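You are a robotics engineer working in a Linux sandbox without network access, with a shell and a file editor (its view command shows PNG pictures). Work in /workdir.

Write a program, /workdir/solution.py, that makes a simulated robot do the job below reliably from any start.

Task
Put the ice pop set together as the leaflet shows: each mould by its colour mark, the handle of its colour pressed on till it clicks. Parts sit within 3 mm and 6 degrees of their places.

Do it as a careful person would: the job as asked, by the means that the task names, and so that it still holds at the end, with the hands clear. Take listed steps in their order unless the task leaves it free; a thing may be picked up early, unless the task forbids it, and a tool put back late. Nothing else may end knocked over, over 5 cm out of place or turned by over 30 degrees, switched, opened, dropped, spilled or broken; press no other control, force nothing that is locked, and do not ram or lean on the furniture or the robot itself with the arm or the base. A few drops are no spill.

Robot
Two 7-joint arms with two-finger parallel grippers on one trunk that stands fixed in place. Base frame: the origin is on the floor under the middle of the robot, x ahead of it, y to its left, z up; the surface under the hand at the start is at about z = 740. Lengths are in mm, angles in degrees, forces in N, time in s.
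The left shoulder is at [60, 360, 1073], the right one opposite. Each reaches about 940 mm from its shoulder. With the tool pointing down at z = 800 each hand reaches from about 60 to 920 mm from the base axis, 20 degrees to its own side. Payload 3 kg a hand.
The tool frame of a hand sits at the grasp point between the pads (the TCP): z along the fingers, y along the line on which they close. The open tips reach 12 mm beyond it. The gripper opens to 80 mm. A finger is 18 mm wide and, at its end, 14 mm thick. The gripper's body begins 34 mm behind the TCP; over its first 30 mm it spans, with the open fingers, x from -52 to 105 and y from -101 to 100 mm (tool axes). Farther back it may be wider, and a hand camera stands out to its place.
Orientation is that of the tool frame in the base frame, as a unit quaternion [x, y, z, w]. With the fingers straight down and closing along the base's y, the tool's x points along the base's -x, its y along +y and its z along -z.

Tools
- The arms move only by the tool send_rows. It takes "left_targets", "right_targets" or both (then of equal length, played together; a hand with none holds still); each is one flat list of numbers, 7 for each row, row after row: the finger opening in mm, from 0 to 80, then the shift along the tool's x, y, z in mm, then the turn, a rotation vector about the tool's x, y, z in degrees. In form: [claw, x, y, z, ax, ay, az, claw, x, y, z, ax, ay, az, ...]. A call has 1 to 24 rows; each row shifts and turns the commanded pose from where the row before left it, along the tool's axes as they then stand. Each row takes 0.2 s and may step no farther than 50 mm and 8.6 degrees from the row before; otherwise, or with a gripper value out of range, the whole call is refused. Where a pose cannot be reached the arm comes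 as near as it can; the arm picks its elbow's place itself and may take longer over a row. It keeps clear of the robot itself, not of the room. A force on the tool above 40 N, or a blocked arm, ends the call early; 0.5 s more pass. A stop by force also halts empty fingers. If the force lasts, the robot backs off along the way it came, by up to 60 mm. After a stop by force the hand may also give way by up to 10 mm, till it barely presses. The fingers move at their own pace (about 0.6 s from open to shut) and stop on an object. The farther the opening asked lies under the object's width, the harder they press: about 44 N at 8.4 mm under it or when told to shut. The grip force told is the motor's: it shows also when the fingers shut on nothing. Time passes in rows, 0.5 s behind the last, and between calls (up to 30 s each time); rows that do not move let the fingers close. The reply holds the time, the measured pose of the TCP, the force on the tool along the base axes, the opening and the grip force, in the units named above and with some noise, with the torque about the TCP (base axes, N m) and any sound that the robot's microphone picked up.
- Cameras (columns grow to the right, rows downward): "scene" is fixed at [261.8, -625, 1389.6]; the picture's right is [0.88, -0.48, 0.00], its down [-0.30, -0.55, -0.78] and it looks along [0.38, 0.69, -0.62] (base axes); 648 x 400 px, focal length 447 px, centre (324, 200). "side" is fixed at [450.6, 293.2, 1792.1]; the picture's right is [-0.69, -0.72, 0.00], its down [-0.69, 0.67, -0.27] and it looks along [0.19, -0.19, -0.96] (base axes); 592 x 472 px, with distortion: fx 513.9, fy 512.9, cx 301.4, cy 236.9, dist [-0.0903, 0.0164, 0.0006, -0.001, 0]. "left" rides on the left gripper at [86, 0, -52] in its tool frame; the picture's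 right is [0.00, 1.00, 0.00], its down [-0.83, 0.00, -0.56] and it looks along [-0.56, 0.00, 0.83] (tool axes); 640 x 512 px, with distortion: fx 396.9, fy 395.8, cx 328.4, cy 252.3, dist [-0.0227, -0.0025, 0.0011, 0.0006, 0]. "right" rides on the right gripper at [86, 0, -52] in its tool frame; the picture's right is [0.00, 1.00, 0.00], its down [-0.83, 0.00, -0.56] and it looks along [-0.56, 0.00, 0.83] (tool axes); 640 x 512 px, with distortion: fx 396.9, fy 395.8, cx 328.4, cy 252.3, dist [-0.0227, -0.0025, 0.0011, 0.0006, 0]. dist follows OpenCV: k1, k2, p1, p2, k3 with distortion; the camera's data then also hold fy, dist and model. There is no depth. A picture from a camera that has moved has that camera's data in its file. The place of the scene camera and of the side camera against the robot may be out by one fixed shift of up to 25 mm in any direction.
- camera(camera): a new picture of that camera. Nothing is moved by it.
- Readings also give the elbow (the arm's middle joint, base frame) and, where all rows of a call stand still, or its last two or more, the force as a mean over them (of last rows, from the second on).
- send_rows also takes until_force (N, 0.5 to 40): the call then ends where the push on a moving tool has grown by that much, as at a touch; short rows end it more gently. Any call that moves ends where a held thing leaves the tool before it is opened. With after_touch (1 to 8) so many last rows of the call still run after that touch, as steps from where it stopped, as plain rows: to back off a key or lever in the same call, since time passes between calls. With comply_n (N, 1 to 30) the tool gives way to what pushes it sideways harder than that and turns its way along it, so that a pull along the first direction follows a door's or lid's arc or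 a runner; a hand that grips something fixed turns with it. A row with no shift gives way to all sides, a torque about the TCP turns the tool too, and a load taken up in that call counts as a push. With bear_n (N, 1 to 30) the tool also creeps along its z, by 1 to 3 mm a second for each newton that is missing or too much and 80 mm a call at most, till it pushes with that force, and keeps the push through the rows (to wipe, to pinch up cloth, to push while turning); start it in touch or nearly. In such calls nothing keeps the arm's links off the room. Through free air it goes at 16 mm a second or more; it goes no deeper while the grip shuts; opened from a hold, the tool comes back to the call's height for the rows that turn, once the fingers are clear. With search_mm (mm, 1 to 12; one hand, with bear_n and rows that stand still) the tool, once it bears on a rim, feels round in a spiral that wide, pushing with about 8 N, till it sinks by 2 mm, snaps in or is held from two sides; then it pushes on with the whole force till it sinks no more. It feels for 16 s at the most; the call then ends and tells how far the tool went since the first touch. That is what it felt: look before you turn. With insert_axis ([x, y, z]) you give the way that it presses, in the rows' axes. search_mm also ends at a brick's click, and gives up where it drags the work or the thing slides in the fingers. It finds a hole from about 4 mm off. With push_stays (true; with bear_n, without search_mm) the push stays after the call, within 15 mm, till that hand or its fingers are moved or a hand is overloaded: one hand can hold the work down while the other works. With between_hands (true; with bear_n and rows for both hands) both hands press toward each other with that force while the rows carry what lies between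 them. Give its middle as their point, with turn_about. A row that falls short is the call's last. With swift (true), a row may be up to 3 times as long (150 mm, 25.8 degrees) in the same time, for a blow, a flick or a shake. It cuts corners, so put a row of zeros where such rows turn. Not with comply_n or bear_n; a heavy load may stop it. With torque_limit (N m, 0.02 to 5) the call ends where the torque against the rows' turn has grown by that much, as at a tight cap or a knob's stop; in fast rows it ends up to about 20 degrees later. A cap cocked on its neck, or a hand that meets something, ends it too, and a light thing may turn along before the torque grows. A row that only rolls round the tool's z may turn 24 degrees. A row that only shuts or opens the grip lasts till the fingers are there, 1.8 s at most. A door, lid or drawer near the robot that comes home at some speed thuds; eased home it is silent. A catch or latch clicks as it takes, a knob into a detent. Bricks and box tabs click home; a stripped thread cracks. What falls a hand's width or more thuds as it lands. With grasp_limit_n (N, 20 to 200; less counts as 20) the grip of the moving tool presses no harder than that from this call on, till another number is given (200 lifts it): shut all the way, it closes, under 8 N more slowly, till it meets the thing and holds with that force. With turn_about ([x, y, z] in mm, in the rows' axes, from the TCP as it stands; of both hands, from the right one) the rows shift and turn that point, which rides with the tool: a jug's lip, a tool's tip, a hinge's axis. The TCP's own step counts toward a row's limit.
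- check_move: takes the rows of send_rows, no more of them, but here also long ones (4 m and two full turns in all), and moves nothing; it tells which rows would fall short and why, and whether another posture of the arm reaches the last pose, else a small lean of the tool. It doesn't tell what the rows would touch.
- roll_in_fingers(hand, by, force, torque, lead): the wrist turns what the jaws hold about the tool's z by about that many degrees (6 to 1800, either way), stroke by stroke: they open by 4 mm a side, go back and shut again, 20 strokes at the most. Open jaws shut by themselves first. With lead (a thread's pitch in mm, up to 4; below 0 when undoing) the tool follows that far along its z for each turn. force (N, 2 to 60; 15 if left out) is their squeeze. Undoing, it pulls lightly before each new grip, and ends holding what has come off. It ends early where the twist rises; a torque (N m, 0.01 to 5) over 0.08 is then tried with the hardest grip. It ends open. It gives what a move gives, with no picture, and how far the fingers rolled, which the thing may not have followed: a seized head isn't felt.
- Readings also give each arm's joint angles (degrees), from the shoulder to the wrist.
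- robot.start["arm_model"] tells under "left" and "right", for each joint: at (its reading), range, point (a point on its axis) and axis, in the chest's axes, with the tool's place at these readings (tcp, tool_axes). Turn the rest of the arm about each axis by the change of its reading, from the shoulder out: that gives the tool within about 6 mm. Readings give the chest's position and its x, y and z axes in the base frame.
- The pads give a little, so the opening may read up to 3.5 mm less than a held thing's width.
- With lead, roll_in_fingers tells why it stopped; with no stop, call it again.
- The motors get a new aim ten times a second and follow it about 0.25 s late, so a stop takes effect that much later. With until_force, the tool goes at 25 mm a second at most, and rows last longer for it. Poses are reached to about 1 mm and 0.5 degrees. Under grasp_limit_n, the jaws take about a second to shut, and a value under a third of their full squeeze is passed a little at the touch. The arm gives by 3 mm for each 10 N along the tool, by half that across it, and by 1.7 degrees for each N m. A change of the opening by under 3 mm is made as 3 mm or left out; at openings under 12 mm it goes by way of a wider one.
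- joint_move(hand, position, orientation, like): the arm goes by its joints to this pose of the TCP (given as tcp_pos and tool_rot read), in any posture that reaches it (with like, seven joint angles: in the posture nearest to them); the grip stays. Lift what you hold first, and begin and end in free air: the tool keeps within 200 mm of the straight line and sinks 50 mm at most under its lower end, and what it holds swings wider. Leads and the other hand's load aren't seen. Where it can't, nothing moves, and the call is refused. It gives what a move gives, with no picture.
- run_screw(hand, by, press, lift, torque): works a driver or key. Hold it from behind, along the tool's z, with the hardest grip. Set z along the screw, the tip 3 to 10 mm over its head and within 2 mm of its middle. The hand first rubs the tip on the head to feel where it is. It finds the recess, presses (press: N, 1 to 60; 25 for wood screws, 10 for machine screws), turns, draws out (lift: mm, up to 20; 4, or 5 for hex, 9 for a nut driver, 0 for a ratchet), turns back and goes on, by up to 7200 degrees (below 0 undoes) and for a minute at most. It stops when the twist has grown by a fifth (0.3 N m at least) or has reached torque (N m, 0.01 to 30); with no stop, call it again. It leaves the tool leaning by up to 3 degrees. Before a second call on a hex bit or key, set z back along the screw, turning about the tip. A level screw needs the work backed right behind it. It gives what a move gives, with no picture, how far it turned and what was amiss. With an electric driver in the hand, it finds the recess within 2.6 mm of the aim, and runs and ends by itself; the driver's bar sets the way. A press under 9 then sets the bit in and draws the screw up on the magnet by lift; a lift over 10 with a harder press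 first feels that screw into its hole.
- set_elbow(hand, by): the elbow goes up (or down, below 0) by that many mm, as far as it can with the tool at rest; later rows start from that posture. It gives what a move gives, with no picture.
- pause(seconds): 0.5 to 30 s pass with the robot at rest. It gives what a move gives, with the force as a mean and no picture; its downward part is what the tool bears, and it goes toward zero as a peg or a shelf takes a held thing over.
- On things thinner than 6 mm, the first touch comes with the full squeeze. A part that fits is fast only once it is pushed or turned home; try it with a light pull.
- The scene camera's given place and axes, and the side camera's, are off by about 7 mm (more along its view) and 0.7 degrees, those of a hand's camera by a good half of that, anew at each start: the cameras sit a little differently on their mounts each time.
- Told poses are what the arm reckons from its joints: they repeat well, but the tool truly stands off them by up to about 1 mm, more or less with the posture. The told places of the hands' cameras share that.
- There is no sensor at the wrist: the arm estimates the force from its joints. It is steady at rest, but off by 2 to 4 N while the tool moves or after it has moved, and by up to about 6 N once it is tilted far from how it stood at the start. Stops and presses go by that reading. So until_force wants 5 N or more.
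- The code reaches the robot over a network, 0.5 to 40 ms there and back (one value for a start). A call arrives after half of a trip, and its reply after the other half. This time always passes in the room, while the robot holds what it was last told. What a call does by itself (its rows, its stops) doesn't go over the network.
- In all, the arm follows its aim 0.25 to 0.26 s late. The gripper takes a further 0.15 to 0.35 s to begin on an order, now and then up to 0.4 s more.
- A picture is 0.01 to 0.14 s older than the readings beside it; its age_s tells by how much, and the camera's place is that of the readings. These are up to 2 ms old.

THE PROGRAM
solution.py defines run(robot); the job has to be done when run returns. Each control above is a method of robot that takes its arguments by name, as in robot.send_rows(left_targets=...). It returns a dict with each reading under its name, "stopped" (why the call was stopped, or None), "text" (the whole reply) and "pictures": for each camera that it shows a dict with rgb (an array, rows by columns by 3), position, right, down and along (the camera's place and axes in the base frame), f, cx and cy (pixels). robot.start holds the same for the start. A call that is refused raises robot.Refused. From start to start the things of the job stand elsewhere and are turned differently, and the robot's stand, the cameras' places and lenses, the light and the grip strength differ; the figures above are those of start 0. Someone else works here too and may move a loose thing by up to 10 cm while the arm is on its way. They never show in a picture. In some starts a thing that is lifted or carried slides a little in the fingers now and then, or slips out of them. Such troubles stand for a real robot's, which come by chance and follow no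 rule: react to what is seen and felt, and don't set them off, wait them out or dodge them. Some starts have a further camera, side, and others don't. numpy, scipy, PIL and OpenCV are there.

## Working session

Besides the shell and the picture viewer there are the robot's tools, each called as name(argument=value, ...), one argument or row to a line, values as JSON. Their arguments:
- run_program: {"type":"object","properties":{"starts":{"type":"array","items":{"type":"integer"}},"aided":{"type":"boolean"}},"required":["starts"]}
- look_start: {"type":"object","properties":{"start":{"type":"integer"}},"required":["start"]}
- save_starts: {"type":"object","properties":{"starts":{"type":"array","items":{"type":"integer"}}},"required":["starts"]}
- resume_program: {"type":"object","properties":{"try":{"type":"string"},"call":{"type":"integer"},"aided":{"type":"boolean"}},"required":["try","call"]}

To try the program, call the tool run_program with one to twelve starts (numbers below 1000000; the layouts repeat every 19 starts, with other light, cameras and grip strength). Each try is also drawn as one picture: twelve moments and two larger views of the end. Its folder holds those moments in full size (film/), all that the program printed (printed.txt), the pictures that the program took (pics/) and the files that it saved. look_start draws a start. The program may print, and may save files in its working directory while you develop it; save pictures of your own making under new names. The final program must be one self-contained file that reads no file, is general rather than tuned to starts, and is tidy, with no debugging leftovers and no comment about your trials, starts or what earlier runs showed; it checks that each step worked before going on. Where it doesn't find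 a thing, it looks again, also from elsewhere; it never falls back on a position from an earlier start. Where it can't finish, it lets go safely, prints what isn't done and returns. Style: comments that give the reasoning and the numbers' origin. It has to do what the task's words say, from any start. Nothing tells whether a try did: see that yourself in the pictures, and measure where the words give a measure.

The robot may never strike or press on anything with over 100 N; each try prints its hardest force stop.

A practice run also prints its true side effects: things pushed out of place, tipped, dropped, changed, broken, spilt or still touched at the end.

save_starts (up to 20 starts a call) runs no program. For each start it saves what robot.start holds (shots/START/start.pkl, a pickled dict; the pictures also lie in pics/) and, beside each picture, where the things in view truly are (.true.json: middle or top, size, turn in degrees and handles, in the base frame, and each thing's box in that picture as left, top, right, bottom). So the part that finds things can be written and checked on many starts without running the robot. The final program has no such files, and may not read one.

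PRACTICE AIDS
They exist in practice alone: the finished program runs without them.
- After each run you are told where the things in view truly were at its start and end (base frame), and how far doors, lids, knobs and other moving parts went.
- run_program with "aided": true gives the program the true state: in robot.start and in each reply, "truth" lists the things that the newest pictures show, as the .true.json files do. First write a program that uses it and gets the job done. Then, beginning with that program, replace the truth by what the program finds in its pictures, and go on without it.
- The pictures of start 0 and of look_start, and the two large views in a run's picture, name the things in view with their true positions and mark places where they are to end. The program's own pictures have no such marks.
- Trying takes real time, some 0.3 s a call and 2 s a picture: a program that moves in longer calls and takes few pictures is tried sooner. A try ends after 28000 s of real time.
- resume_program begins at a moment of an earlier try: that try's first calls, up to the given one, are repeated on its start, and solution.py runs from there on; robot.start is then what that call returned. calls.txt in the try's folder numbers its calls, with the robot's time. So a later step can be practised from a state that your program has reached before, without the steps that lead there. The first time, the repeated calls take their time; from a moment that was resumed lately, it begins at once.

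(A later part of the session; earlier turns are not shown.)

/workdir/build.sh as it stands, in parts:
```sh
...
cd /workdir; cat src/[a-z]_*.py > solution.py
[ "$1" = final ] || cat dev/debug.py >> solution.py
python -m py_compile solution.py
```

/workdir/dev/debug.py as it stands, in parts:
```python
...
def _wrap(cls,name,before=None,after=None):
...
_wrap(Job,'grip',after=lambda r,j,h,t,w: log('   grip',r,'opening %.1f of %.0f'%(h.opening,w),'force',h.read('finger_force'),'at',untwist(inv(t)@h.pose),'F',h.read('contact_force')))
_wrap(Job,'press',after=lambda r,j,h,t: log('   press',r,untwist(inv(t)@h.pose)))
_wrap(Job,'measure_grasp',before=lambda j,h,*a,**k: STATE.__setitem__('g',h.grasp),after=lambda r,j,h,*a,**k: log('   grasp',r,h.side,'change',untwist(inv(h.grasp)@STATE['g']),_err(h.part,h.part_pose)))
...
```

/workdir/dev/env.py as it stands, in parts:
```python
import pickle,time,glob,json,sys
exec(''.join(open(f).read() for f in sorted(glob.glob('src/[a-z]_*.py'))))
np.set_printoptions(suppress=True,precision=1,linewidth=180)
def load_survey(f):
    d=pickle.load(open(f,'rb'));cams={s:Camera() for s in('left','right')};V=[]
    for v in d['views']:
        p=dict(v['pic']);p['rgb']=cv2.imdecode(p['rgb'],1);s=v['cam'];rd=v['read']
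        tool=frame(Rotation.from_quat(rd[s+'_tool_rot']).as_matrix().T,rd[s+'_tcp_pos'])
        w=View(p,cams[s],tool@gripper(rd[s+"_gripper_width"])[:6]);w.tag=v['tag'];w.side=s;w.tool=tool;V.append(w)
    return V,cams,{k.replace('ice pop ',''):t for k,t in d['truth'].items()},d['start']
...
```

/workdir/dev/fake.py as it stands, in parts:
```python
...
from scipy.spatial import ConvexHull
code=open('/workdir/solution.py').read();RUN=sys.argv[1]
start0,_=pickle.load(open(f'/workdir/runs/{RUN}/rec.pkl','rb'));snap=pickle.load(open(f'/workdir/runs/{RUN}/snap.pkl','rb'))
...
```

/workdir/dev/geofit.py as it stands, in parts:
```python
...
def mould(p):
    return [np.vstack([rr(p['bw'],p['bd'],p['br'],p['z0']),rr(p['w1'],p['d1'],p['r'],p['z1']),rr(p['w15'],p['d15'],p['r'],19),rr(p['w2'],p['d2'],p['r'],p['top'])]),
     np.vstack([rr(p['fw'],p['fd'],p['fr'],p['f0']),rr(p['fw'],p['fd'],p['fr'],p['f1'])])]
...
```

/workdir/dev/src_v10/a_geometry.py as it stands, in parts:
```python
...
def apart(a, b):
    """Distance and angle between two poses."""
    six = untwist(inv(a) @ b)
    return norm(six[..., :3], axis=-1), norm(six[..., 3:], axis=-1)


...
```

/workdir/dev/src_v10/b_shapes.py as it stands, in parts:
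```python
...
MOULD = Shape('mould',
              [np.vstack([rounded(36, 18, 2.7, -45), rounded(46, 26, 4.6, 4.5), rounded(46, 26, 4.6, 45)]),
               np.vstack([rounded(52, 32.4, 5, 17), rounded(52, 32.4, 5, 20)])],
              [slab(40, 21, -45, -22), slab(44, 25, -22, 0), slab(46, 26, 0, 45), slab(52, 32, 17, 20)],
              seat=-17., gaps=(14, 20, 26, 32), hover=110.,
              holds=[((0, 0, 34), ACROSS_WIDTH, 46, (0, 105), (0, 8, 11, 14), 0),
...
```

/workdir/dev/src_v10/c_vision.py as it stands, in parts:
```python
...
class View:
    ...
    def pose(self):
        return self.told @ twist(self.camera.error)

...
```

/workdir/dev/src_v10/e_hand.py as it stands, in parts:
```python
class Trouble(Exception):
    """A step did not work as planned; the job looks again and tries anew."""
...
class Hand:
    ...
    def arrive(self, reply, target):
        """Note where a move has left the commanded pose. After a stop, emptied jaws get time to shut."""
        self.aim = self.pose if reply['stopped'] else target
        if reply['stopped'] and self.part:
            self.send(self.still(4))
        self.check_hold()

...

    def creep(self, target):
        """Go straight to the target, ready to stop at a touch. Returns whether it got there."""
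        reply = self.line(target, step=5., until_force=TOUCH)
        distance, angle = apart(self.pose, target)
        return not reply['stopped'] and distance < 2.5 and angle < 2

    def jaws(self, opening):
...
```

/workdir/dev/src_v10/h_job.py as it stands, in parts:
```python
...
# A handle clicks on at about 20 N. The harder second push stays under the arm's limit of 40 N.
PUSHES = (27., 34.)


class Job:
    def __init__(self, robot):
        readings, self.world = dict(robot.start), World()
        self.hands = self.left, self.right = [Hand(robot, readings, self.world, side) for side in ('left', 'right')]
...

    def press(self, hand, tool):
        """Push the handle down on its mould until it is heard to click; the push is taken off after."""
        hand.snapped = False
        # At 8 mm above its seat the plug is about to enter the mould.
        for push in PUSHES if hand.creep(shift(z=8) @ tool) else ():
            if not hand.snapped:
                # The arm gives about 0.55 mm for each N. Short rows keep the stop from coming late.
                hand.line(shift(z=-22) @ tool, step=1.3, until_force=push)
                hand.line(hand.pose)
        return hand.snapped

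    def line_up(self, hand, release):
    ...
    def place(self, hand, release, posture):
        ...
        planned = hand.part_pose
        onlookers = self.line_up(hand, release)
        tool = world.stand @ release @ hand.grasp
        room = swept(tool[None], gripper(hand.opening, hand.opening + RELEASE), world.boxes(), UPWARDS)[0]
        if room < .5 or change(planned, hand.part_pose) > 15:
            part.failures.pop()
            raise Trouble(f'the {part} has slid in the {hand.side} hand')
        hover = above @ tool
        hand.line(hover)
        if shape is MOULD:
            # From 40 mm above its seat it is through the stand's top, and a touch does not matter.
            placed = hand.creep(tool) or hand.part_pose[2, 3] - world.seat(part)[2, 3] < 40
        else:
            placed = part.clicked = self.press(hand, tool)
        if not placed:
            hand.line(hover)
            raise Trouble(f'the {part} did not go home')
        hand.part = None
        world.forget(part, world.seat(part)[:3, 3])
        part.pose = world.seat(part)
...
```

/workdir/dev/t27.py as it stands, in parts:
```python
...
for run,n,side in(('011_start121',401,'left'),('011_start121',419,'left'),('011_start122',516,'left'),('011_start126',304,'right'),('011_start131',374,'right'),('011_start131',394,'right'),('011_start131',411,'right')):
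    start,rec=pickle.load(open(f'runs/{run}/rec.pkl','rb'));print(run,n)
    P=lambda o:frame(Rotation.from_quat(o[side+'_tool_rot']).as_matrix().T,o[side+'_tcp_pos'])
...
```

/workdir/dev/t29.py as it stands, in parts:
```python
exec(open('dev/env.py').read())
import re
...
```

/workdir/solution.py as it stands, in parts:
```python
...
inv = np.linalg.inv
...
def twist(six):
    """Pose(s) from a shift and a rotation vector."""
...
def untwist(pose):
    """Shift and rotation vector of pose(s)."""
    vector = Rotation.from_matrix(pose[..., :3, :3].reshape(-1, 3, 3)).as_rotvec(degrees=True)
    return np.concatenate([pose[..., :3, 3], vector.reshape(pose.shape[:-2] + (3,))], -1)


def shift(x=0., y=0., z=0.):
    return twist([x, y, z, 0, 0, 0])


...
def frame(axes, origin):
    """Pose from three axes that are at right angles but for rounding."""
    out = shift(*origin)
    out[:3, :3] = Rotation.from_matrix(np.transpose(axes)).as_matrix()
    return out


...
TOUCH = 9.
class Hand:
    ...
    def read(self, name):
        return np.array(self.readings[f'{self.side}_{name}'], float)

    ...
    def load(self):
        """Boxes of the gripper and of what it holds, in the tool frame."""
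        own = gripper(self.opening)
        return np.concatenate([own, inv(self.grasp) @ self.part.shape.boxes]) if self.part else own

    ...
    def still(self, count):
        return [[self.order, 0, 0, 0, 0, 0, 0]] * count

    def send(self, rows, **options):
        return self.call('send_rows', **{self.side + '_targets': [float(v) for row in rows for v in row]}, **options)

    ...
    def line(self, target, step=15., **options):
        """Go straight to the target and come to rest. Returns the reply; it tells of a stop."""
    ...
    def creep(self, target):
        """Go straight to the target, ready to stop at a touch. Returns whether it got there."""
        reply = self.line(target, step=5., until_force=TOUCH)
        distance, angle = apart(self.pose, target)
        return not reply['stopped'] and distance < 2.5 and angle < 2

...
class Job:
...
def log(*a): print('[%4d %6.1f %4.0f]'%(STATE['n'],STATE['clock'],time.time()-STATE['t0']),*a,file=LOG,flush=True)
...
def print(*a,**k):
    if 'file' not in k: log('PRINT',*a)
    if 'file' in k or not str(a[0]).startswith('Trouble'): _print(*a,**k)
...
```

```bash
cd /workdir; cp solution.py dev/solution_v10_debug.py; cat > dev/mkexp.py <<'E'
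import sys
exec(open('dev/env.py').read())
run,side,n=sys.argv[1],sys.argv[2],int(sys.argv[3])
start,rec=pickle.load(open(f'runs/{run}/rec.pkl','rb'))
l=next(l for l in open(f'runs/{run}/log.txt') if ' press ' in l and int(l[1:5])>n)
P=lambda o:frame(Rotation.from_quat(o[side+'_tool_rot']).as_matrix().T,o[side+'_tcp_pos'])
e=np.array(l[l.rindex('[')+1:l.rindex(']')].split(),float);tool=P(rec[int(l[1:5])-1][1])@inv(twist(e))
src=''.join(open(f).read() for f in sorted(glob.glob('src/[a-z]_*.py')))
open('solution.py','w').write(src+f'''
TOOL=np.array({tool.tolist()});SIDE={side!r};START={ {k:start[k] for k in('arm_model','chest axes','chest position')}!r}
np.set_printoptions(suppress=True,precision=1,linewidth=200)
'''+open(sys.argv[4]).read())
E
cat > dev/exp1.py <<'E'
def run(robot):
    for k,v in START.items(): robot.start.setdefault(k,v)
    job=Job(robot);h=job.left if SIDE=='left' else job.right
    h.order=0.;h.aim=shift(z=125)@TOOL
    def say(t,r=None): print(t,untwist(inv(TOOL)@h.pose),h.read('contact_force'),r and (r['stopped'] or '')[:18],r and 'snap' in r['text'],h.readings['clock'])
    say('hover')
    h.creep(shift(z=8)@TOOL);say('crept')
    h.send(h.still(2));say('still')
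    h.line(shift(z=8)@TOOL@inv(h.pose)@h.aim);say('corrected')
    h.line(shift(z=8)@TOOL@inv(h.pose)@h.aim);say('corrected')
    for x,y in((2.5,0),(-2.5,0),(1.5,0),(-1.5,0),(0,1.5),(0,-1.5),(0,2.5),(0,-2.5),(0,0)):
        T=TOOL@shift(x,y)
        h.line(shift(z=9)@T);say('  over %s %s'%(x,y))
        r=h.line(shift(z=-8)@T,step=1.3,until_force=TOUCH);say('  touch',r)
        h.line(shift(z=8)@h.pose)
E
python dev/mkexp.py 011_start121 left 403 dev/exp1.py; python -m py_compile solution.py
```

```text
(no output)
```

resume_program(
  try="011_start121",
  call=403,
)

```text
start 121: the program ran to its end; ended at 725 s after 31 calls; force stops 0; side effects: handle red is still touched; picture: runs/012_start121/film.png
truly, at the start (base frame, mm): ice pop stand middle [636.0, 66.0, 775.0], turned 141.0 degrees; red ice pop mould middle [579.0, 354.0, 758.0], turned -82.0 degrees; orange ice pop mould middle [681.0, 449.0, 758.0], turned -82.0 degrees; yellow ice pop mould middle [591.0, 274.0, 758.0], turned -82.0 degrees; green ice pop mould middle [704.0, 290.0, 758.0], turned -82.0 degrees; blue ice pop mould middle [568.0, 433.0, 758.0], turned -82.0 degrees; purple ice pop mould middle [692.0, 370.0, 758.0], turned -82.0 degrees; red ice pop handle middle [732.0, -403.0, 762.0], turned -64.0 degrees; orange ice pop handle middle [615.0, -403.0, 762.0], turned -85.0 degrees; yellow ice pop handle middle [698.0, -136.0, 802.0], turned 67.0 degrees; green ice pop handle middle [581.0, -264.0, 762.0], turned -172.0 degrees; blue ice pop handle middle [713.0, -262.0, 803.0], turned -90.0 degrees; purple ice pop handle middle [643.0, -182.0, 803.0], turned -90.0 degrees; handle drainer middle [678.0, -262.0, 773.0], turned -90.0 degrees; mould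 tray middle [636.0, 362.0, 747.0], turned -82.0 degrees; pop leaflet middle [905.0, 91.0, 873.0], turned -86.0 degrees
truly, at the end (base frame, mm): ice pop stand middle [636.0, 66.0, 775.0], turned 140.0 degrees; red ice pop mould middle [672.0, -1.0, 793.0], turned -40.0 degrees; orange ice pop mould middle [617.0, 44.0, 793.0], turned 140.0 degrees; yellow ice pop mould middle [562.0, 90.0, 793.0], turned 140.0 degrees; green ice pop mould middle [710.0, 43.0, 793.0], turned 140.0 degrees; blue ice pop mould middle [654.0, 88.0, 793.0], turned -40.0 degrees; purple ice pop mould middle [599.0, 135.0, 793.0], turned -40.0 degrees; red ice pop handle middle [672.0, -1.0, 838.0], turned -41.0 degrees; orange ice pop handle middle [617.0, 44.0, 829.0], turned -40.0 degrees; yellow ice pop handle middle [562.0, 90.0, 829.0], turned 140.0 degrees; green ice pop handle middle [581.0, -264.0, 762.0], turned -172.0 degrees; blue ice pop handle middle [713.0, -262.0, 803.0], turned -90.0 degrees; purple ice pop handle middle [643.0, -182.0, 803.0], turned -90.0 degrees; pop leaflet middle [905.0, 91.0, 873.0], turned -86.0 degrees; handle drainer middle [678.0, -262.0, 773.0], turned -90.0 degrees; mould tray middle [636.0, 362.0, 747.0], turned -82.0 degrees
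hover [  -0.9   -1.1 -125.3   -0.1    0.2   -0.1] [ 0.7 -1.4 -1.9] None None 673.3
crept [ 1.1 -0.6 -7.7 -0.1  0.1 -0.1] [-0.2 -1.4  0.3] None None 678.7
still [ 1.1 -0.6 -7.7 -0.1  0.2 -0.1] [-0.2 -1.5  0.2] None None 679.6
corrected [-0.3 -0.4 -7.8  0.1 -0.3 -0.1] [-0.9 -0.9 -0.2] None None 680.8
corrected [-0.3 -0.5 -7.6 -0.1  0.2  0.4] [ 0.2 -0.7 -0.2] None None 681.9
  over 2.5 0 [ 3.1 -1.3 -8.7 -0.1  0.2  0. ] [ 1.1 -0.9 -1.3] None None 683.0
  touch [ 3.2 -1.2 -5.5 -0.1  0.2 -0.1] [ 1.6 -1.2  0.2] stopped in row 8 ( False 685.1
  over -2.5 0 [-2.2  0.3 -9.   0.1 -0.3 -0.1] [ 0.  -0.4  0.1] None None 687.4
  touch [-1.9  0.3 -1.   0.1 -0.3 -0.1] [-0.2 -0.7  1.9] stopped in row 11  False 690.1
  over 1.5 0 [ 0.9 -0.2 -8.7  0.   0.1  0.3] [ 1.6 -1.  -1.2] None None 692.4
  touch [ 0.8 -0.1 -5.6  0.   0.1  0.3] [ 1.  -0.9  1.2] stopped in row 8 ( False 694.5
  over -1.5 0 [-1.6 -0.4 -8.8  0.   0.1  0.3] [ 1.3  0.3 -0.1] None None 696.7
  touch [-2.   0.  -0.7 -0.1  0.1  0.3] [-1.1 -0.5  1.9] stopped in row 12  False 699.6
  over 0 1.5 [ 0.1  1.  -8.7  0.   0.1 -0.2] [-0.1 -0.8 -1.2] None None 701.8
  touch [-0.   1.2 -0.9 -0.1  0.1 -0.2] [ 1.  -1.1  1.6] stopped in row 12  False 704.7
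  over 0 -1.5 [ 0.1 -1.6 -8.7  0.2 -0.4 -0.2] [ 1.6 -0.1 -2.1] None None 707.0
  touch [-0.  -1.6 -5.5  0.2 -0.3 -0.2] [ 1.5 -0.7  1.1] stopped in row 7 ( False 708.9
  over 0 2.5 [ 0.4  1.9 -9.2  0.   0.1  0.3] [-0.4 -1.9  0.4] None None 711.2
  touch [-0.3  1.2 -1.   0.   0.1  0.3] [-0.1 -1.5  2.5] stopped in row 12  False 714.2
  over 0 -2.5 [ 0.4 -2.1 -8.5 -0.1  0.1 -0.2] [ 1.   0.2 -1.1] None None 716.4
  touch [ 0.2 -2.  -5.2  0.   0.1 -0.2] [ 0.3 -0.1  1.3] stopped in row 7 ( False 718.5
  over 0 0 [-0.1  0.5 -8.9 -0.1  0.1  0.3] [-0.6 -0.2  0.5] None None 720.7
  touch [-0.4  0.5 -0.8 -0.  -0.1  0.3] [-0.6 -0.6  0.5] stopped in row 13  False 723.8
```

```bash
cd /workdir; cat > dev/sub.py <<'E'
def sub(f,a,b):
    f=f if '/' in f else 'src/'+f
    s=open(f).read();assert s.count(a)==1,(f,a,s.count(a));open(f,'w').write(s.replace(a,b))
E
python - <<'E'
import sys;sys.path.insert(0,'dev');from sub import sub
sub('e_hand.py','''        self.aim = self.pose if reply['stopped'] else target
''','''        self.aim = self.pose if reply['stopped'] or 'out of reach' in reply['text'] else target
''')
sub('e_hand.py','''    def creep(self, target):
        """Go straight to the target, ready to stop at a touch. Returns whether it got there."""
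        reply = self.line(target, step=5., until_force=TOUCH)
        distance, angle = apart(self.pose, target)
        return not reply['stopped'] and distance < 2.5 and angle < 2
''','''    def is_at(self, target):
        """Whether the tool is at the target, within a few times the arm's 1 mm and 0.5 degrees."""
        distance, angle = apart(self.pose, target)
        return distance < 3 and angle < 2

    def creep(self, target):
        """Go straight to the target, ready to stop at a touch. Returns whether it got there."""
        return not self.line(target, step=5., until_force=TOUCH)['stopped'] and self.is_at(target)
''')
sub('h_job.py','''        """Push the handle down on its mould until it is heard to click; the push is taken off after."""
        hand.snapped = False
        # At 8 mm above its seat the plug is about to enter the mould.
        for push in PUSHES if hand.creep(shift(z=8) @ tool) else ():
            if not hand.snapped:
                # The arm gives about 0.55 mm for each N. Short rows keep the stop from coming late.
                hand.line(shift(z=-22) @ tool, step=1.3, until_force=push)
                hand.line(hand.pose)
        return hand.snapped
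''','''        """Push the handle down on its mould until it is heard to click; the push is taken off after."""
        hand.snapped = False
        for push in PUSHES if self.enter(hand, tool) else ():
            if not hand.snapped:
                # The arm gives about 0.55 mm for each N.
                hand.line(shift(z=-22) @ hand.aim, step=FEELING_STEP, until_force=push)
                hand.line(hand.pose)
        return hand.snapped
''')
sub('h_job.py','''    def press(self, hand, tool):''','''    def enter(self, hand, tool):
        """Feel the handle's plug into the mould with light touches. Returns whether it is in."""
        if not hand.creep(shift(z=9) @ tool):
            return False
        for aside in FEELING_SPOTS:
            # The move is reckoned from the measured pose, which takes out the arm's lag of up to 1.5 mm.
            hand.line(shift(*self.world.stand[:2, :2] @ aside, 9) @ tool @ inv(hand.pose) @ hand.aim)
            hand.line(shift(z=-18) @ hand.aim, step=FEELING_STEP, until_force=TOUCH)
            # The rim stops the plug 6 mm above its seat, the catch 1 mm above it.
            if hand.pose[2, 3] < tool[2, 3] + 3.3:
                return True
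            hand.line(shift(z=4) @ hand.aim)
        return False

    def press(self, hand, tool):''')
sub('h_job.py','''PUSHES = (27., 34.)
''','''PUSHES = (27., 34.)
# Its plug finds the mouth from up to 1.7 mm off, so these spots round the aim leave no gap.
FEELING_SPOTS = [(0, 0), (2, 0), (-2, 0), (0, 2), (0, -2), (2, 2), (-2, -2), (2, -2), (-2, 2)]
# Rows this short keep a stop at a force from coming late.
FEELING_STEP = 1.3
''')
sub('h_job.py','''        hand.line(hover)
        if shape is MOULD:''','''        hand.line(hover)
        if not hand.is_at(hover):
            raise Trouble(f'the {hand.side} arm cannot hold the {part} upright over its place')
        if shape is MOULD:''')
sub('dev/debug.py',"_wrap(Job,'press'","_wrap(Job,'enter',before=lambda j,h,t: STATE.__setitem__('en',STATE['n']),after=lambda r,j,h,t: log('   enter',r,'calls',STATE['n']-STATE['en'],'height %.1f'%(h.pose[2,3]-t[2,3])))\n_wrap(Job,'press'")
E
./build.sh
for s in 011_start123 011_start125 011_start127 011_start132 010_start114; do echo == $s; grep -v photo runs/$s/log.txt | grep -B5 -A9 "slipped out" | grep -vE "watch|stand share" | cut -c1-190; done; grep -h "slipped" runs/008*/log.txt runs/007*/log.txt
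```

```text
== 011_start123
[ 107  180.7  358] PICK red mould left w46 p[ 0. 12. 41.] lean60 skew 0 cost 1.0
[ 114  192.9  367]       fit mould views 1 score 0.91 moved 1.3
[ 114  192.9  367]    way out [ 0.  0. 55.] cost 0.0
[ 116  197.4  371]    grip True opening 45.4 of 46 force 26.7 at [-0.4 -0.6  0.7 -0.1 -0.1  0.2] F [-2.8 -1.4  2.2]
[ 117  199.0  372]    .. send_rows ['left_targets'] stopped: stopped in row 7 (left hand): the held thing left the tool; the commanded p [] [-2.1, 1.4, 1.4] [-0.1, -0.2, 0.1]
[ 118  200.3  373] PRINT Trouble: the red mould slipped out of the left hand.
[ 118  200.3  373] FIND red mould [656.7 414.4 812.2]
[ 125  208.1  387]       fit mould views 2 score 0.97 moved 10.1
[ 125  208.1  387]    rest red mould [647.  415.6 759.3]   
[ 125  208.1  398] PICK red mould left w46 p[ 0. 12. 41.] lean60 skew 0 cost 1.1
[ 131  218.8  404]       fit mould views 1 score 0.98 moved 2.9
[ 131  218.8  404]    way out [ 0.  0. 55.] cost 0.0
[ 133  223.5  407]    grip True opening 45.4 of 46 force 27.5 at [ 0.6  0.1  0.3 -0.1  0.  -0.1] F [-1.   0.5  1. ]
[ 136  227.5  413]       fit mould views 1 score 0.96 moved 0.4
[ 136  227.5  413]    held left 
== 011_start125
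[  83  141.5  302] PICK orange mould left w46 p[ 0. 12. 41.] lean60 skew 0 cost 0.7
[  92  157.6  312]       fit mould views 1 score 0.99 moved 2.9
[  92  157.6  312]    way out [ 0.  0. 55.] cost 0.0
[  94  162.4  315]    grip True opening 45.4 of 46 force 27.6 at [ 0.2 -0.2 -0.1  0.1  0.   0.1] F [ 1.7  0.4 -0.6]
[  96  165.8  318]    .. send_rows ['left_targets'] stopped: stopped in row 5 (left hand): the held thing left the tool; the commanded p [] [0.3, 0.5, 0.3] [1.1, 2.3, 1.0]
[  97  167.1  319] PRINT Trouble: the orange mould slipped out of the left hand.
[  97  167.1  319] FIND orange mould [717.1 456.7 853.5]
[ 103  174.2  329]       fit mould views 2 score 0.91 moved 8.4
[ 103  174.2  329]    rest orange mould [700.7 457.5 762.3]   
[ 103  174.2  339] PICK orange mould left w46 p[ -0. -12.  41.] lean60 skew 32 cost 5.0
[ 108  183.7  347]       fit mould views 1 score 0.58 moved 3.7
[ 108  183.7  347] PRINT Trouble: things are not where they were near the orange mould.
[ 108  183.7  347] FIND orange mould [700.7 457.5 762.3]
[ 114  190.5  357]       fit mould views 2 score 0.90 moved 4.9
[ 114  190.5  357]    rest orange mould [700.6 457.6 760.8]   
== 011_start127
[ 409  673.4 1058]    grip True opening 8.6 of 8 force 38.4 at [-0.2  0.3 -0.4  0.1  0.1 -0.1] F [-2.2 -0.2  0. ]
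[ 412  677.4 1063]       fit handle views 1 score 0.80 moved 0.4
[ 412  677.4 1063]    held right 
[ 412  677.4 1063] PLACE blue handle right w8 p[ 0.  0. 37.] lean0 gap 0
[ 413  679.3 1065]    .. joint_move right stopped: stopped (right hand): the held thing left the tool; the commanded pose is n ['heard: thud'] [0.2, 0.1, -0.4] [-2.0, -0.6, -1.2]
[ 414  680.6 1065] PRINT Trouble: the blue handle slipped out of the right hand.
[ 414  680.6 1065] FIND blue handle [708.1  36.4 944.4]
[ 424  694.2 1081]       fit handle views 2 score 0.99 moved 2.1
[ 424  694.2 1081]    rest blue handle [682.9   8.3 758.7]   
[ 424  694.2 1091] PICK blue handle right w12 p[  0.   6. -27.] lean90 skew 8 cost 3.0
[ 432  708.9 1102]       fit handle views 1 score 0.93 moved 2.4
[ 432  708.9 1102]    way out [ -4.  -15.7  52.6] cost 0.1
[ 434  713.0 1105]    grip True opening 10.9 of 12 force 39.1 at [ 0.6  0.5 -0.1 -0.1 -0.2  0.2] F [-0.4  0.3  0.5]
[ 437  717.1 1110]       fit handle views 1 score 0.82 moved 0.2
[ 437  717.1 1110]    held right 
== 011_start132
[ 302  508.0  822] PICK red handle right w8 p[ 0.  0. 37.] lean15 skew 0 cost 0.9
[ 309  520.8  830]       fit handle views 1 score 0.94 moved 1.8
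[ 309  520.8  830]    way out [-0.1  0.6 55. ] cost 0.6
[ 311  524.9  833]    grip True opening 8.7 of 8 force 30.2 at [-0.4  0.4 -0.3 -0.1  0.1  0.3] F [0.5 0.9 0.2]
[ 312  526.7  835]    .. send_rows ['right_targets'] stopped: stopped in row 8 (right hand): the held thing left the tool; the commanded  [] [-0.9, 3.0, -0.3] [-1.3, 0.7, -1.6]
[ 313  528.0  836] PRINT Trouble: the red handle slipped out of the right hand.
[ 313  528.0  836] FIND red handle [ 735.2 -279.5  860.1]
[ 319  534.7  844]       fit handle views 2 score 0.98 moved 9.3
[ 319  534.7  844]    rest red handle [ 735.1 -279.4  805.7]   
[ 319  534.7  848] PICK red handle right w8 p[ 0.  0. 37.] lean15 skew 0 cost 0.9
[ 325  545.5  856]       fit handle views 1 score 0.93 moved 2.2
[ 325  545.5  856]    way out [-0.1  0.5 55. ] cost 0.6
[ 327  549.9  859]    grip True opening 8.7 of 8 force 29.9 at [-0.1 -0.   0.7 -0.2 -0.2 -0.2] F [-0.3  1.5 -1.5]
[ 330  553.9  864]       fit handle views 1 score 0.87 moved 0.2
[ 330  553.9  864]    held right 
== 010_start114
[ 161  271.3  470]    rest orange mould [667.6  83.3 793.8] done TRUE-err [-0.4  1.3  0.8] tilt 0/0 off seat [-0.9  0.1  0.8  0.1  0.5  0.3]
[ 161  271.3  483] PICK red mould left w46 p[ 0. 14. 34.] lean90 skew 0 cost 1.5 out [ 0.  0. 55.]
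[ 171  288.9  495]       fit mould views 1 score 0.97 moved 1.9
[ 173  293.4  498]    grip True opening 45.1 of 46 force 38.0 at [-0.3  0.   0.9 -0.1 -0.1 -0. ] F [-0.5 -0.7  0.7]
[ 174  294.8  499]    .. send_rows ['left_targets'] stopped: stopped in row 5 (left hand): the held thing left the tool; the commanded p [] [-1.4, -2.0, -0.8] [-1.0, -0.4, 1.4]
[ 175  296.1  500] PRINT Trouble: the red mould slipped out of the left hand.
[ 175  296.1  500] FIND red mould [623.1 376.2 797.4]
[ 181  303.3  514]       fit mould views 2 score 0.98 moved 6.6
[ 181  303.3  514]    rest red mould [617.3 375.6 758.6]  TRUE-err [ 1.3 -0.4  0.6] tilt 84/84 
[ 181  303.3  520] PICK red mould left w46 p[ 0. 14. 34.] lean90 skew 0 cost 1.5 out [ 0.  0. 55.]
[ 186  313.3  527]       fit mould views 1 score 0.99 moved 2.4
[ 188  318.1  532]    grip True opening 45.1 of 46 force 38.3 at [ 0.1 -0.1  0.1  0.1  0.2  0.2] F [ 0.  -1.3  1.3]
[ 191  322.0  537]       fit mould views 1 score 0.95 moved 0.2
[ 191  322.0  537]    held left TRUE-err [ 0.4 -0.  -0.8] tilt 83/84
[ 191  322.0  537] PLACE red mould left w45 p[ 0. 14. 34.] lean90 gap 14
[ 156  251.0  358] PRINT Trying anew: the purple mould slipped out of the left hand.
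[ 297  478.4  639] PRINT Trying anew: the orange handle slipped out of the right hand.
[ 363  594.1  770] PRINT Trying anew: the purple handle slipped out of the left hand.
[ 375  604.1  801] PRINT Trying anew: the purple handle slipped out of the right hand.
[ 593  951.2 1021] PRINT Trying anew: the red handle slipped out of the right hand.
```

```bash
cd /workdir && ls src dev && wc -l src/* solution.py && cat build.sh
```

```text
dev:
base.py
calls.py
collect.py
crop.py
debug.py
env.py
exp1.py
fake.py
geofit.py
load.py
mkexp.py
mont.py
old7.py
ortho.py
replay.py
s1.py
s2.py
s3.py
s4.py
s5.py
s6.py
s7.py
solution_v10_debug.py
src_v10
src_v7
src_v8
src_v9
sub.py
sum.sh
t1.py
t10.py
t11.py
t2.py
t20.py
t21.py
t22.py
t23.py
t24.py
t25.py
t26.py
t27.py
t28.py
t29.py
t3.py
t30.py
t4.py
t5.py
t6.py
t7.py
t8.py
t9.py
tk.py

src:
a_geometry.py
b_shapes.py
c_vision.py
d_arm.py
e_hand.py
f_world.py
g_plan.py
h_job.py
   135 src/a_geometry.py
   146 src/b_shapes.py
   446 src/c_vision.py
   100 src/d_arm.py
   222 src/e_hand.py
   150 src/f_world.py
   267 src/g_plan.py
   430 src/h_job.py
  1983 solution.py
  3879 total
#!/bin/sh
# build.sh [final]
cd /workdir; cat src/[a-z]_*.py > solution.py
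[ "$1" = final ] || cat dev/debug.py >> solution.py
python -m py_compile solution.py
```

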